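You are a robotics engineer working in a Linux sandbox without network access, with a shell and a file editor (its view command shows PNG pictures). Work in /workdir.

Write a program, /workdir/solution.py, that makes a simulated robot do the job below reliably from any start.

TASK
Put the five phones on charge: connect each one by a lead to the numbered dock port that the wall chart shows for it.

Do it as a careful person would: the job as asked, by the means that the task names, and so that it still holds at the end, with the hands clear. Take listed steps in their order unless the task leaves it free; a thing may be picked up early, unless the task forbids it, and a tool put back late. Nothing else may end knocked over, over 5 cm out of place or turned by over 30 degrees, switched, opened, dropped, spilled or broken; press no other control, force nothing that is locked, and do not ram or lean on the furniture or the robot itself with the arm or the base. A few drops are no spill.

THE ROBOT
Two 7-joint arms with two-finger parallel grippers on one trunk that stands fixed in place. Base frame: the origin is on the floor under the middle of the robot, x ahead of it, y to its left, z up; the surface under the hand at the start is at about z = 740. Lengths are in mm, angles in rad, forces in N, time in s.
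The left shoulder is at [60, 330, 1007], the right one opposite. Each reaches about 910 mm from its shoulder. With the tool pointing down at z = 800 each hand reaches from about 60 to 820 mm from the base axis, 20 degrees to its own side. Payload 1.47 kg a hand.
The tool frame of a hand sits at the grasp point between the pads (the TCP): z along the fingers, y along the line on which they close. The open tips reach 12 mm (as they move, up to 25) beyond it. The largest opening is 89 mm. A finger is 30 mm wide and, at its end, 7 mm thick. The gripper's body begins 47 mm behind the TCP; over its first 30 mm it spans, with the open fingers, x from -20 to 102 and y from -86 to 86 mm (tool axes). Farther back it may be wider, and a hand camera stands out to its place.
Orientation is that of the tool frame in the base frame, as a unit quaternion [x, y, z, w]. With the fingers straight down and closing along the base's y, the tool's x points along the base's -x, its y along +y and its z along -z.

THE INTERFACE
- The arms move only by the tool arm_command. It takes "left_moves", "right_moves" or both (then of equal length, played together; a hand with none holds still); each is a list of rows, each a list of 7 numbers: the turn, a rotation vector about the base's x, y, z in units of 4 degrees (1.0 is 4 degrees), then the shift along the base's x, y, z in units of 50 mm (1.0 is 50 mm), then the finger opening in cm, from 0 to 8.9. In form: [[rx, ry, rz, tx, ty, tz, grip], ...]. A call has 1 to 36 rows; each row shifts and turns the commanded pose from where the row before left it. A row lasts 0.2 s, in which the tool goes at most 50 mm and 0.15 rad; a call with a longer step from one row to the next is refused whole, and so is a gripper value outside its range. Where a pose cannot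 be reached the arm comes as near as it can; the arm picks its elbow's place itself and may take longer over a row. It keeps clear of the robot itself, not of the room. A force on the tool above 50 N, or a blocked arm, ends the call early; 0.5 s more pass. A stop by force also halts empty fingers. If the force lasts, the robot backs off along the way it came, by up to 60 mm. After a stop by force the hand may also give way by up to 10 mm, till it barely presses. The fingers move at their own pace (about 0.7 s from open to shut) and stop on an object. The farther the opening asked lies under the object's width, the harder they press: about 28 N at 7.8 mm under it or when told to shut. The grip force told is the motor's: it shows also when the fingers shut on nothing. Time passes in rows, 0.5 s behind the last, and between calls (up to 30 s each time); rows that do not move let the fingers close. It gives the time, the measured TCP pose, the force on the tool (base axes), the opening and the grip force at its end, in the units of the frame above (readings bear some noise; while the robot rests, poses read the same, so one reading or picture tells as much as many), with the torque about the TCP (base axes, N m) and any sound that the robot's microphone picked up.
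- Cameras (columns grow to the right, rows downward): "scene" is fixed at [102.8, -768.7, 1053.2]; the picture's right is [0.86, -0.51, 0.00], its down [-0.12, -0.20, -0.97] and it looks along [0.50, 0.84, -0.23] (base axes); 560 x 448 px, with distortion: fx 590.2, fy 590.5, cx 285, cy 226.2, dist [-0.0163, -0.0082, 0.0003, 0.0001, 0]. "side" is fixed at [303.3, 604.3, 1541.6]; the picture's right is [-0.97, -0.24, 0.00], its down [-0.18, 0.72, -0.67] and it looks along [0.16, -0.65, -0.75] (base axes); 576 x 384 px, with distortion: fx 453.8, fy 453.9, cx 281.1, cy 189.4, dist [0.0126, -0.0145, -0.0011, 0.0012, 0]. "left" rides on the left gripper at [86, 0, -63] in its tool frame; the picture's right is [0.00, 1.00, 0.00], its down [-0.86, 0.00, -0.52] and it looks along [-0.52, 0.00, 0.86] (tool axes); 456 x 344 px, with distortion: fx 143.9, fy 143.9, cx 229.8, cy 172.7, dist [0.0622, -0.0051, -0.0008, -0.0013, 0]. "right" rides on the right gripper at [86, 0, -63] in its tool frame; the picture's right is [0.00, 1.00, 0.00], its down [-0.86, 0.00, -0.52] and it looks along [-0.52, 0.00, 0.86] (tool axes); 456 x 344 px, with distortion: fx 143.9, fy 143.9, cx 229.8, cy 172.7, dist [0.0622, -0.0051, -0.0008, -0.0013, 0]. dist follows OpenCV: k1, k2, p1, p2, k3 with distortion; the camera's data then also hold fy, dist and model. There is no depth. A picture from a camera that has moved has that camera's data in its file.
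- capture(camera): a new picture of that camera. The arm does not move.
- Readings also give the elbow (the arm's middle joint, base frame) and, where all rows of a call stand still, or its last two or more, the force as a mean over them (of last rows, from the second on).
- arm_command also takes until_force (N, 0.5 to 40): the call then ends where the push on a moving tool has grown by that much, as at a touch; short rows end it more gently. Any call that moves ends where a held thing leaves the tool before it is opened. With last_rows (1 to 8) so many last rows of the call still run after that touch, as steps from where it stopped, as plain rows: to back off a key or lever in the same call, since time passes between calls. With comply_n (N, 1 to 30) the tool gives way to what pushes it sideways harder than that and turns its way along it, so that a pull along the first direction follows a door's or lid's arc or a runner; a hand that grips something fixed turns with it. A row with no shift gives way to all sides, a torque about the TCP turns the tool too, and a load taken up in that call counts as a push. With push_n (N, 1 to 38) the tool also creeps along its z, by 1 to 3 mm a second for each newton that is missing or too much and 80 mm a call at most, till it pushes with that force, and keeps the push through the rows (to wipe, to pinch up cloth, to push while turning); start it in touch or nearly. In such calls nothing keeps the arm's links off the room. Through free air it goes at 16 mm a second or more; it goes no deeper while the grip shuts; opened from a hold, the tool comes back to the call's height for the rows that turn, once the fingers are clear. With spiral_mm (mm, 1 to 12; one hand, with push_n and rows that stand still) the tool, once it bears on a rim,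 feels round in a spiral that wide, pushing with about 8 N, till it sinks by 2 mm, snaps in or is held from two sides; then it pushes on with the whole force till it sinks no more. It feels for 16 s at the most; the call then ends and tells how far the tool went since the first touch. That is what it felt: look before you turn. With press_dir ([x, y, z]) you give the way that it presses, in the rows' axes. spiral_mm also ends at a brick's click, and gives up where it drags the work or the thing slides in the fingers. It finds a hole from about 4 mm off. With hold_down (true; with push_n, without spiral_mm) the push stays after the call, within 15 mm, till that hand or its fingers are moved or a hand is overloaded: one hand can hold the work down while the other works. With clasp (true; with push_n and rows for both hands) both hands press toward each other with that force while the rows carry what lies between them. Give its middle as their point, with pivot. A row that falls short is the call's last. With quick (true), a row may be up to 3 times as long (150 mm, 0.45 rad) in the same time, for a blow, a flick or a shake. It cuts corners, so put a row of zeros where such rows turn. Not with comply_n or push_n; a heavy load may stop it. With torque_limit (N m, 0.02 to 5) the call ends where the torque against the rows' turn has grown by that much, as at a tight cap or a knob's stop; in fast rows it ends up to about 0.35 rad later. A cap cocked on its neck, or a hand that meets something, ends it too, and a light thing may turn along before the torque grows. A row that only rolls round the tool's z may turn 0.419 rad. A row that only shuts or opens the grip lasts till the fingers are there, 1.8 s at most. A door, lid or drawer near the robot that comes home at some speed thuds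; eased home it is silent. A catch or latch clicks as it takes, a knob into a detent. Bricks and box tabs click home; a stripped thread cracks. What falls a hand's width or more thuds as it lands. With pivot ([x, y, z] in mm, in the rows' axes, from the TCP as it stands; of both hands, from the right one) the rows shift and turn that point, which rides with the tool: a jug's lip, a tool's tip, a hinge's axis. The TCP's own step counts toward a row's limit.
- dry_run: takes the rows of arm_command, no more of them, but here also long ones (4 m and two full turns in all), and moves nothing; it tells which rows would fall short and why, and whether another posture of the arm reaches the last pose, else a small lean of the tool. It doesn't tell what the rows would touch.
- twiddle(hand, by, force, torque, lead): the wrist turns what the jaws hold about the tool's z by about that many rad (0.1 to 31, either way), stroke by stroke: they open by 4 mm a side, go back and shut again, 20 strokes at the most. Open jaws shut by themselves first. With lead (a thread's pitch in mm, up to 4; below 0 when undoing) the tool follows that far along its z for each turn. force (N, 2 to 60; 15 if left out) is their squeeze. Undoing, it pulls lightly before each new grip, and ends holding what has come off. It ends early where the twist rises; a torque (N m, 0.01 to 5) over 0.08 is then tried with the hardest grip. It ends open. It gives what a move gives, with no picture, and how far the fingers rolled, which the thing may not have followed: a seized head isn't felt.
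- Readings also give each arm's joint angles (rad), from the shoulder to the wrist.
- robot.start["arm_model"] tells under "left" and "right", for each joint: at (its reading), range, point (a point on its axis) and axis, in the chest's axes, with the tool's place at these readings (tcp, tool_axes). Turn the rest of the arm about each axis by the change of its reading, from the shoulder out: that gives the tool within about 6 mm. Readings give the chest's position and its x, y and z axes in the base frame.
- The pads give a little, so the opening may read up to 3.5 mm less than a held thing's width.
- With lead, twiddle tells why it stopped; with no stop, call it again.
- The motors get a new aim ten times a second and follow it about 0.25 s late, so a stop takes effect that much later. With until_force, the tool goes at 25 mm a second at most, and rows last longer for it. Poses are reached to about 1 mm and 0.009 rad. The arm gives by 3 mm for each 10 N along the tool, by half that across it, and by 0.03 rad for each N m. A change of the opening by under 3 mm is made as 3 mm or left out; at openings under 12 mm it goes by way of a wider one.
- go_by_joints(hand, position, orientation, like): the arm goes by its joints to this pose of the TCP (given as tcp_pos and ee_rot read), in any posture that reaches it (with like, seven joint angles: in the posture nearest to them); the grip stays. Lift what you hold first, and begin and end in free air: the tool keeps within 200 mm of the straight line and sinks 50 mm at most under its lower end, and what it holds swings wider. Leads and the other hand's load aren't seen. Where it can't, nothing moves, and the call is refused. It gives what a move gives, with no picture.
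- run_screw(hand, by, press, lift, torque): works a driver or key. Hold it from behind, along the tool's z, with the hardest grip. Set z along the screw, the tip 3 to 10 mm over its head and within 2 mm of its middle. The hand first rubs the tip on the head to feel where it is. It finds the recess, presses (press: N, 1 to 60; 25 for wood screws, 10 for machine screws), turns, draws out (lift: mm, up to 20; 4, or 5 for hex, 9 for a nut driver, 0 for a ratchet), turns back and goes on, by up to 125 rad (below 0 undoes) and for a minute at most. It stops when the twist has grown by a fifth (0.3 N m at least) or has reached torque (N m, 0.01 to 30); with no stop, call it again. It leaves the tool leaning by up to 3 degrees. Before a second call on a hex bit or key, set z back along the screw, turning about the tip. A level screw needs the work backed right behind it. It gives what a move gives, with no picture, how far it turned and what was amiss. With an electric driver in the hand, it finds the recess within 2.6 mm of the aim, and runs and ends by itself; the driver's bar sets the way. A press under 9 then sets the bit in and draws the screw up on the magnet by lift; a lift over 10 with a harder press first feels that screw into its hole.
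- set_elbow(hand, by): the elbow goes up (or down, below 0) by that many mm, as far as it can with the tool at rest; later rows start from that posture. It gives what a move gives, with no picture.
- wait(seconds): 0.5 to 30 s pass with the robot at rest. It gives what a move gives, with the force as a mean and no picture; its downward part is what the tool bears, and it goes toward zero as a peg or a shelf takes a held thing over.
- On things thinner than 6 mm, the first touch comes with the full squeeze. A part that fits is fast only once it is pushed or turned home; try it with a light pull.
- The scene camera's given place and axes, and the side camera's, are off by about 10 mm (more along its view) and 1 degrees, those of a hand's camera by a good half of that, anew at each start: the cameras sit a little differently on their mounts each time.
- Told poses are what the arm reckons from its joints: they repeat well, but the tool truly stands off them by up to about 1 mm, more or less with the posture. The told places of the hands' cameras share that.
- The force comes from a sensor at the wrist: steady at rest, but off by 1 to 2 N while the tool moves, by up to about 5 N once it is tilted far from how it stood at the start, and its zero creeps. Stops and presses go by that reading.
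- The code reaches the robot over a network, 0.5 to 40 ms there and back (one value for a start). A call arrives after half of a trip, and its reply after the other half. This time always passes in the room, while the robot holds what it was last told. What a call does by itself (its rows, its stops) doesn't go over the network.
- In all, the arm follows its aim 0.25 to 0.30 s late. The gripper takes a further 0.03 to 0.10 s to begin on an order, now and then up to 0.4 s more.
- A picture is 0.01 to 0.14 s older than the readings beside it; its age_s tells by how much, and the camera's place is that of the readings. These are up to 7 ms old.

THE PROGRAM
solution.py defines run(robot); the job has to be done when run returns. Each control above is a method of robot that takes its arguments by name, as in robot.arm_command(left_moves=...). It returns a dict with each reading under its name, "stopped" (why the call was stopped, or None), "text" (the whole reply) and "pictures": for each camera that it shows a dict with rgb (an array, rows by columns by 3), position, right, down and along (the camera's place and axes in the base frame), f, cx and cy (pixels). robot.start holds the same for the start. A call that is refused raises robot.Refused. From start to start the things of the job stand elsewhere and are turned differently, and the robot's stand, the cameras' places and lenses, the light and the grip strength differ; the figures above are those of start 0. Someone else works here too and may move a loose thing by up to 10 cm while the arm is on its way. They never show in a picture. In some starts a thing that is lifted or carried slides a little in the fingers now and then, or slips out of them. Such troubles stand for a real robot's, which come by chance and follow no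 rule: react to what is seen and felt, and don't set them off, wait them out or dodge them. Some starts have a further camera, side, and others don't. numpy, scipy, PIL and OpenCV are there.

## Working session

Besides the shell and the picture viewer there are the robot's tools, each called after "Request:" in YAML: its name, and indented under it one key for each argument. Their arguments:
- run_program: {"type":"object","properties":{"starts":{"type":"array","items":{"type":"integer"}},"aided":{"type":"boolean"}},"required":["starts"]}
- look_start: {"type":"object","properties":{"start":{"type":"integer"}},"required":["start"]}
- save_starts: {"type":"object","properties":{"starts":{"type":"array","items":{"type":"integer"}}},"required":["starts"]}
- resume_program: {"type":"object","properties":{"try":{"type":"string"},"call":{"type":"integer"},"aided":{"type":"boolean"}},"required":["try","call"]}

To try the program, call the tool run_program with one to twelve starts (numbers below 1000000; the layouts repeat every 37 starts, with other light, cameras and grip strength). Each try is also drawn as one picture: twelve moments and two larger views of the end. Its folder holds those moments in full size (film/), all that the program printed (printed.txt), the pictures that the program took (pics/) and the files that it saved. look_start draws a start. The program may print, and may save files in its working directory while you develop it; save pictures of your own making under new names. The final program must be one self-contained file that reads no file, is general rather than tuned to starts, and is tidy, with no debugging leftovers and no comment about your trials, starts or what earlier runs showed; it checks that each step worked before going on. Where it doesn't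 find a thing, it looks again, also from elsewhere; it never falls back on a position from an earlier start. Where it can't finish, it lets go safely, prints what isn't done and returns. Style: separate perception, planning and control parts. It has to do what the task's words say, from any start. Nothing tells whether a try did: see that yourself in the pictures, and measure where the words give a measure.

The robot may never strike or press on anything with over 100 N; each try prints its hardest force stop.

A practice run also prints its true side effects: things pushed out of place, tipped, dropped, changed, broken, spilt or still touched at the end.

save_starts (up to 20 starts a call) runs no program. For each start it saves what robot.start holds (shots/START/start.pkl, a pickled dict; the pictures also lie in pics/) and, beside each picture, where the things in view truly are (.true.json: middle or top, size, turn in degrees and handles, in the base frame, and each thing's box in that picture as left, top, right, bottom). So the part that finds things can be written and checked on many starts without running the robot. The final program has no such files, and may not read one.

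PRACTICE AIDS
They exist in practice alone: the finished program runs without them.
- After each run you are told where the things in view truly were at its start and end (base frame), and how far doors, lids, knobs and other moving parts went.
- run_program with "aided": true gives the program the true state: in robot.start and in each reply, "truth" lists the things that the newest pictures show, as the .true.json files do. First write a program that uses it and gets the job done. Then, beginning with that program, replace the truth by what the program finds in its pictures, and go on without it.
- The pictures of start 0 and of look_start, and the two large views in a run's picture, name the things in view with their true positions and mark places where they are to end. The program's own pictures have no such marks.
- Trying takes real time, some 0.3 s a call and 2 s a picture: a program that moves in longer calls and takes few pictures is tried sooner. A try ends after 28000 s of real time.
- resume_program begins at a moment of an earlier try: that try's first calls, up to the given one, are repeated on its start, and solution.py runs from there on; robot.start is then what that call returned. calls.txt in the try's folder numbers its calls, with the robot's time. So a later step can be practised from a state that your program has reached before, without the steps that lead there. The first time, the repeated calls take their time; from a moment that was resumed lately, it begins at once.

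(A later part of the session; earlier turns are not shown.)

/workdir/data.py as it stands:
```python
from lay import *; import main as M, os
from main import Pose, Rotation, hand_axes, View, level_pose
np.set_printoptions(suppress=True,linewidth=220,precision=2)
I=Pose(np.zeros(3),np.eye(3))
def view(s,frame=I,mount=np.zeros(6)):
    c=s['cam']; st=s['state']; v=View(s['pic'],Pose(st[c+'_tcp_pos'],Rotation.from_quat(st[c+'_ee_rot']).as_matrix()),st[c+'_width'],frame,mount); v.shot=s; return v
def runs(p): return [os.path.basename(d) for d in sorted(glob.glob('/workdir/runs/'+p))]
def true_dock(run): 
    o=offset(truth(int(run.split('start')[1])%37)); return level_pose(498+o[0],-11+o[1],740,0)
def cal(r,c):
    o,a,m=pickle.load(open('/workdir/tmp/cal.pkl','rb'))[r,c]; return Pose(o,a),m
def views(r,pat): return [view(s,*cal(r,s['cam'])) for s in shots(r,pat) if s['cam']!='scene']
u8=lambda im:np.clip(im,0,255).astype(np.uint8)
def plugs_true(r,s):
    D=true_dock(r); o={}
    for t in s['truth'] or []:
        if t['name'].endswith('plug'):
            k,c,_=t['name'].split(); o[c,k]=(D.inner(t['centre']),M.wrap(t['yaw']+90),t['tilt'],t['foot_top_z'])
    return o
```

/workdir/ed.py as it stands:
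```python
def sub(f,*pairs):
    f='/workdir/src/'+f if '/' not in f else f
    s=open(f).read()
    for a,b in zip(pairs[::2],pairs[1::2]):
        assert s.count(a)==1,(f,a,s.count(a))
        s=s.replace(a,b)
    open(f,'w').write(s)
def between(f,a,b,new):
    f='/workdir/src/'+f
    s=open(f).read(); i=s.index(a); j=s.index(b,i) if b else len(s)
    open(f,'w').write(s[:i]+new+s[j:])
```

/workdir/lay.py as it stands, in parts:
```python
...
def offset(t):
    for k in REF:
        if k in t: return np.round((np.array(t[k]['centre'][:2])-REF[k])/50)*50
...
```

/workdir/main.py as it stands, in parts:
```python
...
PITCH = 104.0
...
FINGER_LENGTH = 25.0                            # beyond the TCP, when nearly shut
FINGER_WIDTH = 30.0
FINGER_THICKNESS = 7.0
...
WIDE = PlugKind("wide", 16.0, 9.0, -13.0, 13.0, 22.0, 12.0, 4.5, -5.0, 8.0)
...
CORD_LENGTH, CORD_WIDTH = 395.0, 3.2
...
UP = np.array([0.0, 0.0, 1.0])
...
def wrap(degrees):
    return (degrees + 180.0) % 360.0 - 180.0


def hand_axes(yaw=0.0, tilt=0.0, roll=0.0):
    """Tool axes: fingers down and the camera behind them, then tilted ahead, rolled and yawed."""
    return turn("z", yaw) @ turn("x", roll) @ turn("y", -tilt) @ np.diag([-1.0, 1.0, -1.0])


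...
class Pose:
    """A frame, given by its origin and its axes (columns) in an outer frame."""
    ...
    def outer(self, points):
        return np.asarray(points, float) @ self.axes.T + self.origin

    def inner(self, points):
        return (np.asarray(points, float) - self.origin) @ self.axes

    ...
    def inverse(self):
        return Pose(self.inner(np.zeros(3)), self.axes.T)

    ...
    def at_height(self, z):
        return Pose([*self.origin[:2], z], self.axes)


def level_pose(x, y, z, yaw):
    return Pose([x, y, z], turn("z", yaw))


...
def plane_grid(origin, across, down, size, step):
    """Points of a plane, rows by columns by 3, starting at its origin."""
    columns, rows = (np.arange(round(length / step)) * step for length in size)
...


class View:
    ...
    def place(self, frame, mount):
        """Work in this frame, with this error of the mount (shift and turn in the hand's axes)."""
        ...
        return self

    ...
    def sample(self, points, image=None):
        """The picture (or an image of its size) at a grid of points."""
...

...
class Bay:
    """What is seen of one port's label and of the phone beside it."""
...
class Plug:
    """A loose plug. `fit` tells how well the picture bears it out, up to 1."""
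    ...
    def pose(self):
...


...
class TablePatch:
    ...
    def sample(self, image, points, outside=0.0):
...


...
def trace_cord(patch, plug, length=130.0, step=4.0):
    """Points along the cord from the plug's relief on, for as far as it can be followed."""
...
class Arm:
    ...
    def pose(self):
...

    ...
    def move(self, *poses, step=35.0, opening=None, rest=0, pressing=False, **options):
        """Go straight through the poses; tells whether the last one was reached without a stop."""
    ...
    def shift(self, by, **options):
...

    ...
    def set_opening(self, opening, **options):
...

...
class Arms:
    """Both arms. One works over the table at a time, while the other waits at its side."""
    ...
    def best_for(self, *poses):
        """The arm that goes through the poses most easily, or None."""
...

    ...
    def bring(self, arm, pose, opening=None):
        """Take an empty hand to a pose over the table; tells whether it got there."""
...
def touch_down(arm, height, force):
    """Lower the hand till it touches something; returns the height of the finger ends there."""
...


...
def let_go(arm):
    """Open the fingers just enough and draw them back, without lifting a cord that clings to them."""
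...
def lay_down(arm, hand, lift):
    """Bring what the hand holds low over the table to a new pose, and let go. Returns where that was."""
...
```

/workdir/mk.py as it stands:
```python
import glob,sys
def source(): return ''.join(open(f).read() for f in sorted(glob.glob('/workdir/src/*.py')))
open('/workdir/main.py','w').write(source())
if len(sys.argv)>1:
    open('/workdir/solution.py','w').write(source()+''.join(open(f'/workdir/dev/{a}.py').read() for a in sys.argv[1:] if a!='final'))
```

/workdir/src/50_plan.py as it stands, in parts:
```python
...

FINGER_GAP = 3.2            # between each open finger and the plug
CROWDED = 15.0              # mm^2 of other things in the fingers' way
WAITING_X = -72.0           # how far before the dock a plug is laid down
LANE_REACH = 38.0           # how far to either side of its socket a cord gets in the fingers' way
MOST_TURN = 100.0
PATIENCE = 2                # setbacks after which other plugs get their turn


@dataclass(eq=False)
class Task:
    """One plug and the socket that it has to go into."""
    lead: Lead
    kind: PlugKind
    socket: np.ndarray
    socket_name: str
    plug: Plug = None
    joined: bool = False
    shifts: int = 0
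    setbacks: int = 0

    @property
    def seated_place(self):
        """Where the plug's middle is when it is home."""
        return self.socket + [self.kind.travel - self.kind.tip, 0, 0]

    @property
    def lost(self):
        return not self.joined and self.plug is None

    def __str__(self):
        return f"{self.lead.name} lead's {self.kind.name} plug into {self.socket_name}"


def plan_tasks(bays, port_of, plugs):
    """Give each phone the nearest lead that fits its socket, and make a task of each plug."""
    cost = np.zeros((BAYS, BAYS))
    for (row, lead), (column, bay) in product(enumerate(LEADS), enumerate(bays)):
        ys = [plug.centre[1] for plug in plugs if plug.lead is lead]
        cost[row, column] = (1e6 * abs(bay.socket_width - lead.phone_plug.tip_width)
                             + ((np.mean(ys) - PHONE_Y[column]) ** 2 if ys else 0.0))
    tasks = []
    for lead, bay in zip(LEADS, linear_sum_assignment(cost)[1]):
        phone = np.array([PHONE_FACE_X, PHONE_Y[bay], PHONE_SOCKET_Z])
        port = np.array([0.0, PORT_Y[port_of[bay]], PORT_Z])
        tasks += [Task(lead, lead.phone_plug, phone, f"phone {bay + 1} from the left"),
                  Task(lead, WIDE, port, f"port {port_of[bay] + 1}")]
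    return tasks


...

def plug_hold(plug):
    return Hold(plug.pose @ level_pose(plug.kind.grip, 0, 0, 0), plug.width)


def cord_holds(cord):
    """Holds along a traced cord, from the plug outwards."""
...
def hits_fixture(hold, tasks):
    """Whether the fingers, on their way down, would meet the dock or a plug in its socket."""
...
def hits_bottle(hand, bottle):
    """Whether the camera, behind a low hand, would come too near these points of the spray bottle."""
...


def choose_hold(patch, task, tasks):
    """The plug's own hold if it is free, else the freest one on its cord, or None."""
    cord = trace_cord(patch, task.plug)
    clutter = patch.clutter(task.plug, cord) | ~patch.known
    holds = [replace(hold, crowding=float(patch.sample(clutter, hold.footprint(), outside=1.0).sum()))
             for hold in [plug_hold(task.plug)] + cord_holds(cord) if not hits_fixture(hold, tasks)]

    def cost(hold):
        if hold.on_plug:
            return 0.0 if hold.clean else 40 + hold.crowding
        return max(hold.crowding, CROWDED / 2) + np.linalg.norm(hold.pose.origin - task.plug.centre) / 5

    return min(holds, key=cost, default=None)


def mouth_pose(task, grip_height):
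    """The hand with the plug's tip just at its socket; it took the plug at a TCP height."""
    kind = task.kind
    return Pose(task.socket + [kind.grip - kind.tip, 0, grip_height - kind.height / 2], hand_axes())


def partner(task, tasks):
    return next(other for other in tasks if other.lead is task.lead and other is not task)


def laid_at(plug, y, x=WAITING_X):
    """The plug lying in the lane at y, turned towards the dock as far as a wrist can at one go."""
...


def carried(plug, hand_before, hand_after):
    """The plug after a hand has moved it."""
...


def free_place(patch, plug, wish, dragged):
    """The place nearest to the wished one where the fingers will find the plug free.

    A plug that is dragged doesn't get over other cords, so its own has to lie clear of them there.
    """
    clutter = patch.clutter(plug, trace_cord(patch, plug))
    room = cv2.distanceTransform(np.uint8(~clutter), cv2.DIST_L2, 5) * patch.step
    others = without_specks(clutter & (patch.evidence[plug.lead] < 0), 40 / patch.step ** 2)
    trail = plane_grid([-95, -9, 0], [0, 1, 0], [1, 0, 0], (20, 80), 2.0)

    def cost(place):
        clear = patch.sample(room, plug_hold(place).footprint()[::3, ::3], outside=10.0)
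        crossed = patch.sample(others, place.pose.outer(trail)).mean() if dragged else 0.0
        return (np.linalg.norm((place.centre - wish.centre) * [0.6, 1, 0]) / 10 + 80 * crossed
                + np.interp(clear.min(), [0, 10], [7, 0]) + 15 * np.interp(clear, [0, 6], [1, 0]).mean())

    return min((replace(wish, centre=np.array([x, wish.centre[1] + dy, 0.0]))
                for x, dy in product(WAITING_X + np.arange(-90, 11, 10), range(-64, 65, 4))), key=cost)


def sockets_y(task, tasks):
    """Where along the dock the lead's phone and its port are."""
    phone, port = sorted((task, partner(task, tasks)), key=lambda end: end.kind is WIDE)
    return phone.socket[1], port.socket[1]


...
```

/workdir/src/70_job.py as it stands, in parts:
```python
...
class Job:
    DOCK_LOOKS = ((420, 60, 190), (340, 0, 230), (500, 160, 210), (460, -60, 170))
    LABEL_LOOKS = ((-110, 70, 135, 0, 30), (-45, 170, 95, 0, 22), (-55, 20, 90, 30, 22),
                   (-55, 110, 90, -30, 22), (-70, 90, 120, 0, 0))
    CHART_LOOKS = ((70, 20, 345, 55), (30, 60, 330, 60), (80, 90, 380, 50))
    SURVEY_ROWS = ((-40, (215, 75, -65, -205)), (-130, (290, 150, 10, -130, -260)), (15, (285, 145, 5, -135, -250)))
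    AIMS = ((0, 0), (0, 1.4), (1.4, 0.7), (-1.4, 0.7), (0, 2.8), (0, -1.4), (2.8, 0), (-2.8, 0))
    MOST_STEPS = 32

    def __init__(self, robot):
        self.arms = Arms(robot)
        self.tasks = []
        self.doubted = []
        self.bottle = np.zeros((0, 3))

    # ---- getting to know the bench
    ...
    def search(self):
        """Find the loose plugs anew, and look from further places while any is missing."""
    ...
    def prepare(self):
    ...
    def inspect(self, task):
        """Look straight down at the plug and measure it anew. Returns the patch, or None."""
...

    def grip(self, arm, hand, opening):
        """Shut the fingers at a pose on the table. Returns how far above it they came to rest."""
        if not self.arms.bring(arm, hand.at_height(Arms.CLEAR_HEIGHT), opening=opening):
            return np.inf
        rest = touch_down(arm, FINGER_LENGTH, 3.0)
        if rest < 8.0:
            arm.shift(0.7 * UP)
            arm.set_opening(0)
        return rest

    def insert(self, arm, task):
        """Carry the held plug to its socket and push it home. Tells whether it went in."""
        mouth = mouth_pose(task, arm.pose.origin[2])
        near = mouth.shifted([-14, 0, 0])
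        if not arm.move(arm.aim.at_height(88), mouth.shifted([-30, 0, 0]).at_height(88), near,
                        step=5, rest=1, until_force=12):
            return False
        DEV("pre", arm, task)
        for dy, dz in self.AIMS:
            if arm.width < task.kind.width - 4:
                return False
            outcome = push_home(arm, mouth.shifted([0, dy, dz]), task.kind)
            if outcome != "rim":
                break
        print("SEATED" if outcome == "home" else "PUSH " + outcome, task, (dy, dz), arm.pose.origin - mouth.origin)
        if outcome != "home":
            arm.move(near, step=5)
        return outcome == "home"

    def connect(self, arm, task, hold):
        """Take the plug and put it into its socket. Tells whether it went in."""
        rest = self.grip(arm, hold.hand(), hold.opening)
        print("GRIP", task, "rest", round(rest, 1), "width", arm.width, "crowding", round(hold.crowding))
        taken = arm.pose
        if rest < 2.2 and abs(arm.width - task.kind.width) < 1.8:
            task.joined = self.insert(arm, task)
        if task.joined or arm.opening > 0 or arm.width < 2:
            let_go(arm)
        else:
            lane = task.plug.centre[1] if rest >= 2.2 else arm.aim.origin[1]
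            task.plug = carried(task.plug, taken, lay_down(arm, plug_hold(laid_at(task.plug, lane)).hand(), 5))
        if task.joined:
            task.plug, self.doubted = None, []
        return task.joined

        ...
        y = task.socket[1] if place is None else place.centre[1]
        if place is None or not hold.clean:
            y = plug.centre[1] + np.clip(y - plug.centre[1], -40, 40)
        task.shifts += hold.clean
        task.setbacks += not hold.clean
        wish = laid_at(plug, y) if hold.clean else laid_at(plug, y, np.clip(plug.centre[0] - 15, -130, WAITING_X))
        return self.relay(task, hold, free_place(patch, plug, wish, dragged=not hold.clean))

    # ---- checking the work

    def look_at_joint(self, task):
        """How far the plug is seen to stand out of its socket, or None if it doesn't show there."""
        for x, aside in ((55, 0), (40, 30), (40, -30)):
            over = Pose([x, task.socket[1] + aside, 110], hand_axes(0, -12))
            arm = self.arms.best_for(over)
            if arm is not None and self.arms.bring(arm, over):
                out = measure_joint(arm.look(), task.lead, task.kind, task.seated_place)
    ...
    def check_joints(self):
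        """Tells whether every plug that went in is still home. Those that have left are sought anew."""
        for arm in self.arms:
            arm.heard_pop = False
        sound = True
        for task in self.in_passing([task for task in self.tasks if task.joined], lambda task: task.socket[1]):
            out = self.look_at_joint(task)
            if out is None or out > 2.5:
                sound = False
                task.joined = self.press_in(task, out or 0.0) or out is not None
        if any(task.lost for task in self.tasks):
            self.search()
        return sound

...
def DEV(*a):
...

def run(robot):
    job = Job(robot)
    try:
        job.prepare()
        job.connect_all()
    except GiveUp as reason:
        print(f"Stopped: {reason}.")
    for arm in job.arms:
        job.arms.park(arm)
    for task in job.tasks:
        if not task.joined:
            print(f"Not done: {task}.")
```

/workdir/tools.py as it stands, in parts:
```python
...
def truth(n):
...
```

View /workdir/tmp/a.png

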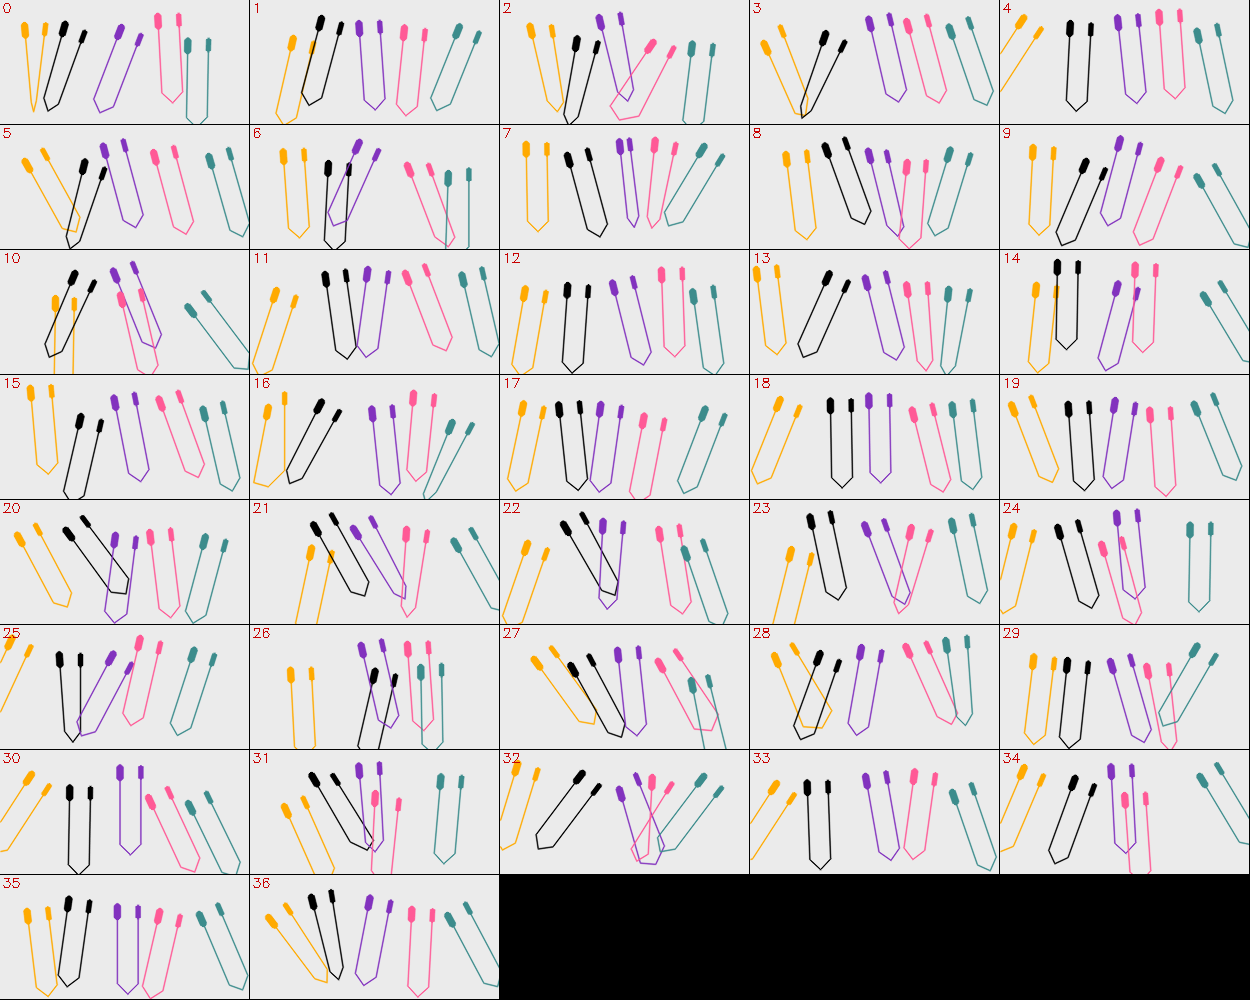

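```bash
cd /workdir && cp -r src src_orderW && cat > /tmp/e1.py <<'EOF'
from ed import *
between('50_plan.py', 'FINGER_GAP = 3.2', '@dataclass(eq=False)', '''FINGER_GAP = 3.2            # between each open finger and the plug
CROWDED = 15.0              # mm^2 of other things in the fingers' way
WAITING_X = -72.0           # how far before the dock a plug is laid down
DRAWN_BACK_X = -165.0       # and how far if another plug needs the port before it
LANE_REACH = 38.0           # how far to either side of its socket a cord gets in the fingers' way
LONG_SPAN = 200.0           # a cord between sockets this far apart runs over the waiting plugs
MOST_TURN = 100.0
PATIENCE = 2                # setbacks after which other plugs get their turn


''')
sub('50_plan.py', '''    """One plug and the socket that it has to go into."""
    lead: Lead
    kind: PlugKind
    socket: np.ndarray
    socket_name: str
''', '''    """One plug, the socket that it has to go into, and the lane (its y) where it waits till then."""
    lead: Lead
    kind: PlugKind
    socket: np.ndarray
    socket_name: str
    lane: float
''',
'''        tasks += [Task(lead, lead.phone_plug, phone, f"phone {bay + 1} from the left"),
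                  Task(lead, WIDE, port, f"port {port_of[bay] + 1}")]
''', '''        tasks += [Task(lead, lead.phone_plug, phone, f"phone {bay + 1} from the left", phone[1]),
                  Task(lead, WIDE, port, f"port {port_of[bay] + 1}", phone[1] + PITCH / 2)]
''')
between('50_plan.py', '@dataclass\nclass Hold', 'def plug_hold', '''@dataclass
class Hold:
    """A place to shut the fingers: on a plug, or on its cord.

    With a run-in, the fingers come down that far ahead of it and push other cords away as they slide there.
    """
    pose: Pose          # on the table under the TCP, with x towards the plug's tip
    width: float
    on_plug: bool = True
    run_in: float = 0.0
    crowding: float = 0.0       # how much of other things lies where the fingers come down (mm^2)

    @property
    def clean(self):
        return self.on_plug and self.crowding < CROWDED

    @property
    def opening(self):
        return max(self.width + 2 * FINGER_GAP, 13.0)

    @property
    def entry(self):
        return replace(self, pose=self.pose @ level_pose(self.run_in, 0, 0, 0), run_in=0.0)

    def hand(self, flip=0.0, roll=0.0):
        """The hand there, with the finger ends on the table. A flip of 180 has it facing back."""
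        return self.pose @ Pose(FINGER_LENGTH * UP, hand_axes(flip, 0, roll))

    def footprint(self):
        """Points of the table that have to be clear for the fingers to take nothing else."""
        half = np.array([FINGER_WIDTH / 2 + 2, self.opening / 2 + FINGER_THICKNESS + 1])
        return self.pose.outer(plane_grid([*-half, 0], [0, 1, 0], [1, 0, 0], 2 * half[::-1] + 1, 1.0))

    def straddles(self, cord):
        """Whether the fingers stay off this cord."""
        along, across, _ = np.abs(self.pose.inner(cord)).T
        return bool((across[along < FINGER_WIDTH / 2 + 2] < self.opening / 2 - CORD_WIDTH).all())


''')
between('50_plan.py', 'def choose_hold', 'def mouth_pose', '''def choose_hold(patch, task, tasks):
    """The best hold on the plug, or else a free one on its cord, or None."""
    cord = trace_cord(patch, task.plug)
    clutter = patch.clutter(task.plug, cord) | ~patch.known
    holds = [replace(plug_hold(task.plug), run_in=run_in) for run_in in np.arange(-54.0, 55.0, 6.0)]
    holds = [replace(hold, crowding=float(patch.sample(clutter, hold.entry.footprint(), outside=1.0).sum()))
             for hold in holds + cord_holds(cord)
             if (hold.run_in >= 0 or hold.entry.straddles(cord))
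             and not hits_fixture(hold, tasks) and not hits_fixture(hold.entry, tasks)]

    def cost(hold):
        if not hold.on_plug:
            return 25 + hold.crowding + np.linalg.norm(hold.pose.origin - task.plug.centre) / 10
        if hold.clean and not hold.run_in:
            return 0.0
        return abs(hold.run_in) / 8 + hold.crowding / 2 + (0 if hold.clean else 40)

    return min((hold for hold in holds if hold.on_plug or hold.crowding < CROWDED), key=cost, default=None)


''')
sub('50_plan.py', '''    return min((replace(wish, centre=np.array([x, wish.centre[1] + dy, 0.0]))
                for x, dy in product(WAITING_X + np.arange(-90, 11, 10), range(-64, 65, 4))), key=cost)
''', '''    xs = np.arange(max(wish.centre[0] - 60, DRAWN_BACK_X - 20), wish.centre[0] + 11, 10)
    return min((replace(wish, centre=np.array([x, wish.centre[1] + dy, 0.0]))
                for x, dy in product(xs, range(-48, 49, 4))), key=cost)
''')
between('50_plan.py', 'def sockets_y', None, '''def waiting_place(task, tasks, due=None):
    """The plug lying in its lane, drawn back if that lane's port is taken or about to be."""
    taken = any(abs(other.socket[1] - task.lane) < LANE_REACH for other in tasks if other.joined or other is due)
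    return laid_at(task.plug, task.lane, DRAWN_BACK_X if taken else WAITING_X)


def others_between(task, one_y, other_y, tasks):
    """The tasks, besides this one, whose loose plugs lie between two places along the dock."""
    low, high = sorted((one_y, other_y))
    return [other for other in tasks
            if other is not task and other.plug is not None and low < other.plug.centre[1] < high]


def next_to_spread(candidates, tasks):
    """Of the candidates that lie outside their lanes, the one with the freest way there, or None."""
    def hindrance(task):
        passed = others_between(task, task.plug.centre[1], task.lane, tasks)
        in_lane = others_between(task, task.lane - 30, task.lane + 30, tasks)
        return partner(task, tasks) in passed, 2 * len(in_lane) + len(passed), -task.lane

    astray = [task for task in candidates if task.plug is not None
              and np.linalg.norm((task.plug.centre - [WAITING_X, task.lane, 0]) * [0.4, 1, 0]) > 20]
    return min(astray, key=hindrance, default=None)


def blockers(task, tasks):
    """The tasks whose loose plugs lie close behind this one's socket, where its cord would bury them."""
    y = task.socket[1]
    return [other for other in others_between(task, y - LANE_REACH, y + LANE_REACH, tasks)
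            if other.plug.centre[0] > DRAWN_BACK_X + 25]


def runs_over_plugs(task, tasks):
    """Whether this is the wide plug of a lead that has to stretch across loose plugs of others."""
    port_y, phone_y = task.socket[1], partner(task, tasks).socket[1]
    return (task.kind is WIDE and abs(port_y - phone_y) > LONG_SPAN
            and bool(others_between(task, port_y, phone_y, tasks)))


def next_step(tasks):
    """The next task, and the place to lay its plug at (None if it is to go into its socket).

    The phones' plugs go in first, then the wide ones from right to left, each straight from its
    lane: a wide plug that is laid down beyond its own cord won't lie flat.
    """
    def rank(task):
        return (task.setbacks // (PATIENCE + 1), task.kind is WIDE, runs_over_plugs(task, tasks),
                task.lane if task.kind is WIDE else -task.lane)

    due = min((task for task in tasks if task.plug is not None), key=rank, default=None)
    if due is None:
        return None, None
    for task in sorted(blockers(due, tasks), key=rank):
        if rank(task)[:3] <= rank(due)[:3] and not blockers(task, tasks):
            return task, None
        if max(task.shifts, task.setbacks) <= PATIENCE:
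            return task, waiting_place(task, tasks, due)
    return due, None
''')

between('70_job.py', '    def grip(', '    def insert(', '''    def grip(self, arm, hold, flip=0.0):
        """Shut the fingers at a hold. Returns how far above the table they came to rest."""
        if not self.arms.bring(arm, hold.entry.hand(flip).at_height(Arms.CLEAR_HEIGHT), opening=hold.opening):
            return np.inf
        rest = touch_down(arm, FINGER_LENGTH, 3.0)
        if rest < 8.0:
            arm.shift(0.7 * UP)
            if hold.run_in:
                arm.move(hold.hand(flip).at_height(arm.aim.origin[2]), step=3, until_force=6)
            arm.set_opening(0)
        return rest

''')
between('70_job.py', '    def connect(', '    # ---- checking the work', '''    def connect(self, arm, task, hold, fallback):
        """Take the plug and put it into its socket, or else lay it at a place. Tells whether it went in."""
        rest = self.grip(arm, hold)
        print("GRIP", task, "rest", round(rest, 1), "width", arm.width, "crowding", round(hold.crowding), "run", hold.run_in)
        taken = arm.pose
        if rest < 2.2 and abs(arm.width - task.kind.width) < 1.8:
            task.joined = self.insert(arm, task)
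        if task.joined or arm.opening > 0 or arm.width < 2:
            let_go(arm)
        else:
            hand = plug_hold(fallback).hand()
            task.plug = carried(task.plug, taken, lay_down(arm, hand, carry_height(arm.aim, hand, self.tasks)))
        if task.joined:
            task.plug, self.doubted = None, []
        return task.joined

    def relay(self, task, hold, place):
        """Move the plug to another place on the table. Tells whether the fingers got hold of it."""
        goal = replace(hold, pose=place.pose @ task.plug.pose.inverse() @ hold.pose)
        roll = (40.0 if task.shifts % 2 else -40.0) if task.plug.on_edge and hold.clean else 0.0
        for flip in (0.0, 180.0):
            hands = hold.entry.hand(flip), hold.hand(flip), goal.hand(flip, roll)
            arm = self.arms.best_for(*hands)
            if arm is None or any(hits_bottle(hand, self.bottle) for hand in hands):
                continue
            rest = self.grip(arm, hold, flip)
            print("RELAY", "to", place.centre, "" if hold.on_plug else f"CORD {hold.pose.origin}", "FLIP" * int(flip > 0),
                  "rest", round(rest, 1), "width", arm.width, "crowding", round(hold.crowding), "run", hold.run_in)
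            if arm.opening > 0 or arm.width < 1:
                let_go(arm)
                return False
            alone = hold.on_plug and abs(arm.width - hold.width) < 1.8
            lift = carry_height(arm.aim, hands[2], self.tasks) if alone else 5.0
            task.plug = carried(task.plug, arm.pose, lay_down(arm, hands[2], lift))
            return True
        return False

    def take_step(self, task, place):
        """Connect the plug, or lay it at a place. Tells whether all went as planned."""
        expected = task.plug
        patch = self.inspect(task)
        DEV("inspect", self.arms.left, task, patch)
        if patch is None:
            self.doubted.append(expected.centre)
            return False
        plug, hold = task.plug, choose_hold(patch, task, self.tasks)
        if hold is None:
            return False
        x, y, _ = (place or waiting_place(task, self.tasks)).centre
        if not hold.clean:
            x, y = max(min(plug.centre[0] - 15, x), DRAWN_BACK_X), plug.centre[1] + np.clip(y - plug.centre[1], -40, 40)
        goal = free_place(patch, plug, laid_at(plug, y, x), dragged=not hold.clean)
        if place is None and ready_to_connect(task, hold) and not hits_bottle(hold.entry.hand(), self.bottle):
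            arm = self.arms.best_for(hold.hand(), mouth_pose(task, FINGER_LENGTH))
            if arm is not None:
                return self.connect(arm, task, hold, goal)
        task.shifts += hold.clean
        task.setbacks += not hold.clean
        return self.relay(task, hold, goal)

    def spread_out(self):
        """Lay each plug in its own lane while all leads are still flat on the table."""
        for _ in range(3):
            waiting = list(self.tasks)
            while (task := next_to_spread(waiting, self.tasks)) is not None:
                waiting.remove(task)
                DEV("state", self)
                print("TASK", task, "spread")
                self.take_step(task, waiting_place(task, self.tasks))
            if len(waiting) == len(self.tasks):
                break
            self.search()
        for task in self.tasks:
            task.shifts = task.setbacks = 0

''')
sub('50_plan.py', 'def partner(task', '''def ready_to_connect(task, hold):
    """Whether the plug can go from this hold into its socket, without being laid down better first."""
    return (hold.clean and (not hold.run_in or task.shifts > 0)
            and not task.plug.on_edge and abs(task.plug.yaw) < MOST_TURN)


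def carry_height(start, end, tasks):
    """How high to lift a plug between two poses, to clear loose plugs and the cords of joined ones."""
    low, high = sorted((start.origin[1], end.origin[1]))
    return max([18.0] + [task.socket[2] + 12 for task in tasks if task.joined and low + 20 < task.socket[1] < high - 20])


def partner(task''')
sub('70_job.py', "if out is None or out > 2.5:", "if out is None or out > 0.75 * task.kind.travel:",
 "        job.prepare()\n", "        job.prepare()\n        job.spread_out()\n", "MOST_STEPS = 32", "MOST_STEPS = 28")
EOF
python /tmp/e1.py 2>&1 || (cp /tmp/e1.py e1.py && python e1.py; rm e1.py)
cat > t_plan.py <<'EOF'
from data import *
bays=[M.Bay(None,0,w) for w in (9,9.2,9.7,8.7,4.1)]
nm=lambda x:x.lead.name[:2]+x.kind.name[0].upper()
for n in range(37):
    t=truth(n); o=offset(t); D=np.array([498+o[0],-11+o[1]]); plugs=[]
    for l in M.LEADS:
        for k in (M.WIDE,l.phone_plug):
            p=t[f'{k.name} {l.name} plug']; y=M.wrap(p['yaw']+90)
            plugs.append(M.Plug(l,k,np.r_[np.array(p['centre'][:2])-D,0],y if abs(y)<90 else M.wrap(y+180)))
    T=M.plan_tasks(bays,[1,3,0,4,2],plugs)
    for x in T: x.plug=[p for p in plugs if p.lead is x.lead and p.kind is x.kind][0]
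    out=[]; W=list(T)
    while (x:=M.next_to_spread(W,T)) is not None:
        W.remove(x); out.append(nm(x).lower()+'!'*len(M.others_between(x,x.lane-30,x.lane+30,T))+'/'*len(M.others_between(x,x.plug.centre[1],x.lane,T))); x.plug=M.waiting_place(x,T)
    out.append('|')
    for i in range(30):
        x,pl=M.next_step(T)
        if x is None: break
        out.append(nm(x) if pl is None else nm(x).lower()+f'{pl.centre[0]:.0f},{pl.centre[1]:.0f}')
        if pl is None: x.joined=True; x.plug=None
        else: x.plug=pl; x.shifts+=1
    print(n,len(out)-1,*out)
EOF
python mk.py dbg wrap && python t_plan.py
```

```text
0 21 whw whs blw bls puw pus piw pis grw grr | whS blS puS piS grR piW grW blw-165,208 puW blW whW
1 21 whw whs blw bls puw pus piw pis grw grr | whS blS puS piS grR piW grW blw-165,208 puW blW whW
2 21 whw whs blw bls puw pus piw pis grw grr | whS blS puS piS grR piW grW blw-165,208 puW blW whW
3 20 whw blw bls puw pus piw pis grw grr | whS blS puS piS grR piW grW blw-165,208 puW blW whW
4 20 whw blw bls puw pus piw pis grw grr | whS blS puS piS grR piW grW blw-165,208 puW blW whW
5 21 whw whs blw bls puw pus piw pis grw grr | whS blS puS piS grR piW grW blw-165,208 puW blW whW
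6 21 whw whs blw bls puw pus piw pis grw grr | whS blS puS piS grR piW grW blw-165,208 puW blW whW
7 21 whw whs blw bls puw pus piw pis grw grr | whS blS puS piS grR piW grW blw-165,208 puW blW whW
8 21 whw whs blw bls puw pus piw pis grw grr | whS blS puS piS grR piW grW blw-165,208 puW blW whW
9 21 whw whs blw bls puw pus piw pis grw grr | whS blS puS piS grR piW grW blw-165,208 puW blW whW
10 21 whw blw pis grw grr whs/ bls puw piw! pus/ | whS blS puS piS grR piW grW blw-165,208 puW blW whW
11 21 whw whs blw bls puw pus piw pis grw grr | whS blS puS piS grR piW grW blw-165,208 puW blW whW
12 21 whw whs blw bls puw pus piw pis grw grr | whS blS puS piS grR piW grW blw-165,208 puW blW whW
13 19 blw bls puw pus piw pis grw grr | whS blS puS piS grR piW grW blw-165,208 puW blW whW
14 17 whw whs puw grw grr pus/ | whS blS puS piS grR piW grW blw-165,208 puW blW whW
15 21 whw whs blw bls puw pus piw pis grw grr | whS blS puS piS grR piW grW blw-165,208 puW blW whW
16 19 blw bls puw pus piw pis grw grr | whS blS puS piS grR piW grW blw-165,208 puW blW whW
17 20 whw whs pus piw pis grw grr | whS blw-72,208 blS puw-72,104 puS piS grR piW grW blw-165,208 puW blW whW
18 21 whw whs blw bls puw pus piw pis grw grr | whS blS puS piS grR piW grW blw-165,208 puW blW whW
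19 19 blw bls puw pus piw pis grw grr | whS blS puS piS grR piW grW blw-165,208 puW blW whW
20 20 whw blw bls puw pus piw pis grw grr | whS blS puS piS grR piW grW blw-165,208 puW blW whW
21 21 whw blw whs/ bls puw pus piw pis grw grr | whS blS puS piS grR piW grW blw-165,208 puW blW whW
22 21 whw whs blw bls puw pus piw pis grw grr | whS blS puS piS grR piW grW blw-165,208 puW blW whW
23 21 whw whs blw bls puw pus piw pis grw grr | whS blS puS piS grR piW grW blw-165,208 puW blW whW
24 18 piw pus grw grr pis!/ puw | whS blw-72,208 blS piS puS grR puW grW blw-165,208 piW blW whW
25 17 puw pus grw grr | whS blw-72,208 blS puS piw-72,0 piS grR piW grW blw-165,208 puW blW whW
26 19 whw whs puw blw pus/ bls piw pis/ | whS puS blS piS grR piW grW puw-165,208 blW puW whW
27 21 whw whs blw bls puw pus piw pis grw grr | whS blS puS piS grR piW grW blw-165,208 puW blW whW
28 21 whw whs blw bls puw pus piw pis grw grr | whS blS puS piS grR piW grW blw-165,208 puW blW whW
29 21 whw whs blw bls puw pus piw pis grw grr | whS blS puS piS grR piW grW blw-165,208 puW blW whW
30 21 whw whs blw bls puw pus piw pis grw grr | whS blS puS piS grR piW grW blw-165,208 puW blW whW
31 21 whw whs blw bls puw pis grw grr pus/ piw | whS blS puS piS grR piW grW blw-165,208 puW blW whW
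32 19 blw bls puw pus piw pis grw grr | whS blS puS piS grR piW grW blw-165,208 puW blW whW
33 19 whw whs puw pus piw pis grw grr | whS blS puS piS grR piW grW blw-165,208 puW blW whW
34 21 whw whs blw bls puw pis grw grr pus/ piw | whS blS puS piS grR piW grW blw-165,208 puW blW whW
35 21 whw whs blw bls puw pus piw pis grw grr | whS blS puS piS grR piW grW blw-165,208 puW blW whW
36 20 whw blw bls puw pus piw pis grw grr | whS blS puS piS grR piW grW blw-165,208 puW blW whW
```

```bash
cd /workdir && cat > e1.py <<'EOF'
from ed import *
sub('50_plan.py', "* [0.4, 1, 0]) > 20]", "* [0.25, 1, 0]) > PITCH / 2 - LANE_REACH]")
EOF
python e1.py && python mk.py dbg wrap && python t_plan.py | sed -n '15p;18p;25,27p'
```

```text
14 18 whw whs bls puw grw grr pus/ | whS blS puS piS grR piW grW blw-165,208 puW blW whW
17 21 whw whs blw bls puw pus piw pis grw grr | whS blS puS piS grR piW grW blw-165,208 puW blW whW
24 19 blw bls piw pus grw grr pis!/ puw | whS blS piS puS grR puW grW blw-165,208 piW blW whW
25 19 blw bls puw pus piw pis grw grr | whS blS puS piS grR piW grW blw-165,208 puW blW whW
26 19 whw whs puw blw pus/ bls piw pis/ | whS puS blS piS grR piW grW puw-165,208 blW puW whW
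```

Request:
run_program:
  starts: [21,10,24,26]
  aided: true

```text
start 21: the program ran to its end; ended at 1335 s after 786 calls; force stops 0; side effects: none; picture: runs/016_start21/film.png
truly, at the start (base frame, mm): white charging lead middle [347.0, 225.0, 742.0]; wide white plug middle [465.0, 228.0, 744.0], turned -102.0 degrees; slim white plug middle [454.0, 175.0, 744.0], turned -102.0 degrees; black charging lead middle [438.0, 142.0, 743.0]; wide black plug middle [527.0, 213.0, 744.0], turned -61.0 degrees; slim black plug middle [553.0, 166.0, 744.0], turned -61.0 degrees; purple charging lead middle [433.0, 28.0, 743.0]; wide purple plug middle [518.0, 109.0, 744.0], turned -58.0 degrees; slim purple plug middle [545.0, 64.0, 744.0], turned -63.0 degrees; pink charging lead middle [397.0, -32.0, 743.0]; wide pink plug middle [513.0, -21.0, 745.0], turned -94.0 degrees; slim pink plug middle [507.0, -74.0, 744.0], turned -99.0 degrees; grey charging lead middle [398.0, -231.0, 742.0]; wide grey plug middle [485.0, -152.0, 744.0], turned -61.0 degrees; round grey plug middle [515.0, -197.0, 744.0], turned -61.0 degrees; yellow cased phone middle [660.0, -117.0, 789.0], turned -90.0 degrees
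truly, at the end (base frame, mm): white charging lead middle [490.0, 139.0, 753.0]; wide white plug middle [584.0, 143.0, 760.0], turned 90.0 degrees; slim white plug middle [579.0, 210.0, 744.0], turned -179.0 degrees; black charging lead middle [499.0, 76.0, 764.0]; wide black plug middle [583.0, -64.0, 760.0], turned -94.0 degrees; slim black plug middle [586.0, 193.0, 789.0], turned -84.0 degrees; purple charging lead middle [499.0, 125.0, 755.0]; wide purple plug middle [584.0, 247.0, 760.0], turned -89.0 degrees; slim purple plug middle [587.0, 89.0, 788.0], turned -86.0 degrees; pink charging lead middle [516.0, -45.0, 764.0]; wide pink plug middle [584.0, -168.0, 760.0], turned -92.0 degrees; slim pink plug middle [587.0, -14.0, 788.0], turned -87.0 degrees; grey charging lead middle [481.0, -46.0, 752.0]; wide grey plug middle [584.0, 39.0, 760.0], turned -89.0 degrees; round grey plug middle [591.0, -117.0, 789.0], turned -90.0 degrees; swab tube middle [362.0, 533.0, 780.0], turned -90.0 degrees

start 10: the program ran to its end; ended at 1908 s after 1129 calls; force stops 0; side effects: none; picture: runs/016_start10/film.png
truly, at the start (base frame, mm): white charging lead middle [348.0, 118.0, 743.0]; wide white plug middle [463.0, 141.0, 745.0], turned -91.0 degrees; slim white plug middle [461.0, 92.0, 744.0], turned -91.0 degrees; black charging lead middle [416.0, 121.0, 743.0]; wide black plug middle [530.0, 96.0, 744.0], turned -113.0 degrees; slim black plug middle [508.0, 46.0, 744.0], turned -115.0 degrees; purple charging lead middle [436.0, -43.0, 743.0]; wide purple plug middle [536.0, -15.0, 744.0], turned -68.0 degrees; slim purple plug middle [556.0, -65.0, 744.0], turned -68.0 degrees; pink charging lead middle [367.0, -84.0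, 742.0]; wide pink plug middle [473.0, -31.0, 744.0], turned -77.0 degrees; slim pink plug middle [485.0, -84.0, 744.0], turned -77.0 degrees; grey charging lead middle [371.0, -303.0, 742.0]; wide grey plug middle [445.0, -212.0, 744.0], turned -53.0 degrees; round grey plug middle [482.0, -253.0, 744.0], turned -53.0 degrees; screen spray middle [362.0, 267.0, 793.0], turned -90.0 degrees
truly, at the end (base frame, mm): white charging lead middle [499.0, 113.0, 757.0]; wide white plug middle [584.0, 42.0, 760.0], turned -87.0 degrees; slim white plug middle [587.0, 197.0, 789.0], turned -82.0 degrees; black charging lead middle [506.0, -12.0, 772.0]; wide black plug middle [584.0, -164.0, 760.0], turned -93.0 degrees; slim black plug middle [527.0, 96.0, 752.0], turned 79.0 degrees; purple charging lead middle [481.0, 79.0, 758.0]; wide purple plug middle [584.0, 147.0, 760.0], turned -89.0 degrees; slim purple plug middle [588.0, -9.0, 789.0], turned -90.0 degrees; pink charging lead middle [490.0, -171.0, 757.0]; wide pink plug middle [584.0, -268.0, 760.0], turned -92.0 degrees; slim pink plug middle [587.0, -111.0, 788.0], turned -95.0 degrees; grey charging lead middle [484.0, -161.0, 754.0]; wide grey plug middle [584.0, -61.0, 760.0], turned -89.0 degrees; round grey plug middle [590.0, -217.0, 789.0], turned -90.0 degrees; swab tube middle [362.0, 433.0, 780.0], turned -90.0 degrees

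start 24: the program ran to its end; ended at 1521 s after 965 calls; force stops 0; side effects: cc bottle tipped; cc bottle was pushed out of place; picture: runs/016_start24/film.png
truly, at the start (base frame, mm): white charging lead middle [303.0, 404.0, 742.0]; wide white plug middle [421.0, 403.0, 744.0], turned -104.0 degrees; slim white plug middle [408.0, 350.0, 744.0], turned -104.0 degrees; black charging lead middle [317.0, 223.0, 742.0]; wide black plug middle [419.0, 281.0, 744.0], turned -74.0 degrees; slim black plug middle [434.0, 229.0, 744.0], turned -74.0 degrees; purple charging lead middle [344.0, 93.0, 743.0]; wide purple plug middle [455.0, 131.0, 744.0], turned -85.0 degrees; slim purple plug middle [461.0, 77.0, 744.0], turned -84.0 degrees; pink charging lead middle [272.0, 110.0, 742.0]; wide pink plug middle [375.0, 167.0, 744.0], turned -74.0 degrees; slim pink plug middle [390.0, 115.0, 744.0], turned -75.0 degrees; grey charging lead middle [309.0, -84.0, 742.0]; wide grey plug middle [424.0, -59.0, 744.0], turned -91.0 degrees; round grey plug middle [427.0, -113.0, 744.0], turned -91.0 degrees; yellow cased phone middle [560.0, -67.0, 789.0], turned -90.0 degrees
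truly, at the end (base frame, mm): white charging lead middle [396.0, 287.0, 761.0]; wide white plug middle [483.0, 194.0, 760.0], turned -93.0 degrees; slim white plug middle [488.0, 349.0, 789.0], turned -89.0 degrees; black charging lead middle [346.0, 204.0, 751.0]; wide black plug middle [360.0, 275.0, 750.0], turned -48.0 degrees; slim black plug middle [488.0, 245.0, 788.0], turned -89.0 degrees; purple charging lead middle [411.0, -1.0, 761.0]; wide purple plug middle [484.0, -119.0, 760.0], turned -92.0 degrees; slim purple plug middle [488.0, 37.0, 789.0], turned -89.0 degrees; pink charging lead middle [412.0, 161.0, 760.0]; wide pink plug middle [483.0, 296.0, 760.0], turned -88.0 degrees; slim pink plug middle [488.0, 141.0, 789.0], turned -89.0 degrees; grey charging lead middle [381.0, 5.0, 752.0]; wide grey plug middle [484.0, 89.0, 760.0], turned -89.0 degrees; round grey plug middle [492.0, -67.0, 789.0], turned -90.0 degrees; dust brush middle [262.0, 530.0, 784.0], turned -90.0 degrees

start 26: the program ran to its end; ended at 1009 s after 576 calls; force stops 0; side effects: none; picture: runs/016_start26/film.png
truly, at the start (base frame, mm): white charging lead middle [259.0, 96.0, 742.0]; wide white plug middle [372.0, 129.0, 744.0], turned -87.0 degrees; slim white plug middle [375.0, 75.0, 744.0], turned -87.0 degrees; black charging lead middle [253.0, -88.0, 742.0]; wide black plug middle [370.0, -87.0, 744.0], turned -103.0 degrees; slim black plug middle [358.0, -140.0, 744.0], turned -103.0 degrees; purple charging lead middle [333.0, -108.0, 745.0]; wide purple plug middle [437.0, -57.0, 744.0], turned -77.0 degrees; slim purple plug middle [449.0, -110.0, 744.0], turned -77.0 degrees; pink charging lead middle [327.0, -212.0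, 743.0]; wide pink plug middle [439.0, -175.0, 744.0], turned -86.0 degrees; slim pink plug middle [443.0, -229.0, 744.0], turned -86.0 degrees; grey charging lead middle [266.0, -239.0, 742.0]; wide grey plug middle [379.0, -209.0, 744.0], turned -89.0 degrees; round grey plug middle [385.0, -263.0, 744.0], turned -89.0 degrees; blue cased phone middle [582.0, 149.0, 789.0], turned -90.0 degrees
truly, at the end (base frame, mm): white charging lead middle [393.0, 75.0, 759.0]; wide white plug middle [484.0, -7.0, 759.0], turned -90.0 degrees; slim white plug middle [488.0, 149.0, 789.0], turned -89.0 degrees; black charging lead middle [378.0, 15.0, 757.0]; wide black plug middle [484.0, 97.0, 760.0], turned -90.0 degrees; slim black plug middle [488.0, -59.0, 789.0], turned -91.0 degrees; purple charging lead middle [424.0, -102.0, 761.0]; wide purple plug middle [484.0, -215.0, 760.0], turned -90.0 degrees; slim purple plug middle [488.0, 45.0, 789.0], turned -89.0 degrees; pink charging lead middle [392.0, -238.0, 758.0]; wide pink plug middle [484.0, -319.0, 759.0], turned -91.0 degrees; slim pink plug middle [487.0, -164.0, 788.0], turned -86.0 degrees; grey charging lead middle [379.0, -195.0, 753.0]; wide grey plug middle [484.0, -111.0, 760.0], turned -90.0 degrees; round grey plug middle [491.0, -266.0, 789.0], turned -90.0 degrees; white caddy middle [447.0, 367.0, 753.0], turned -90.0 degrees
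```

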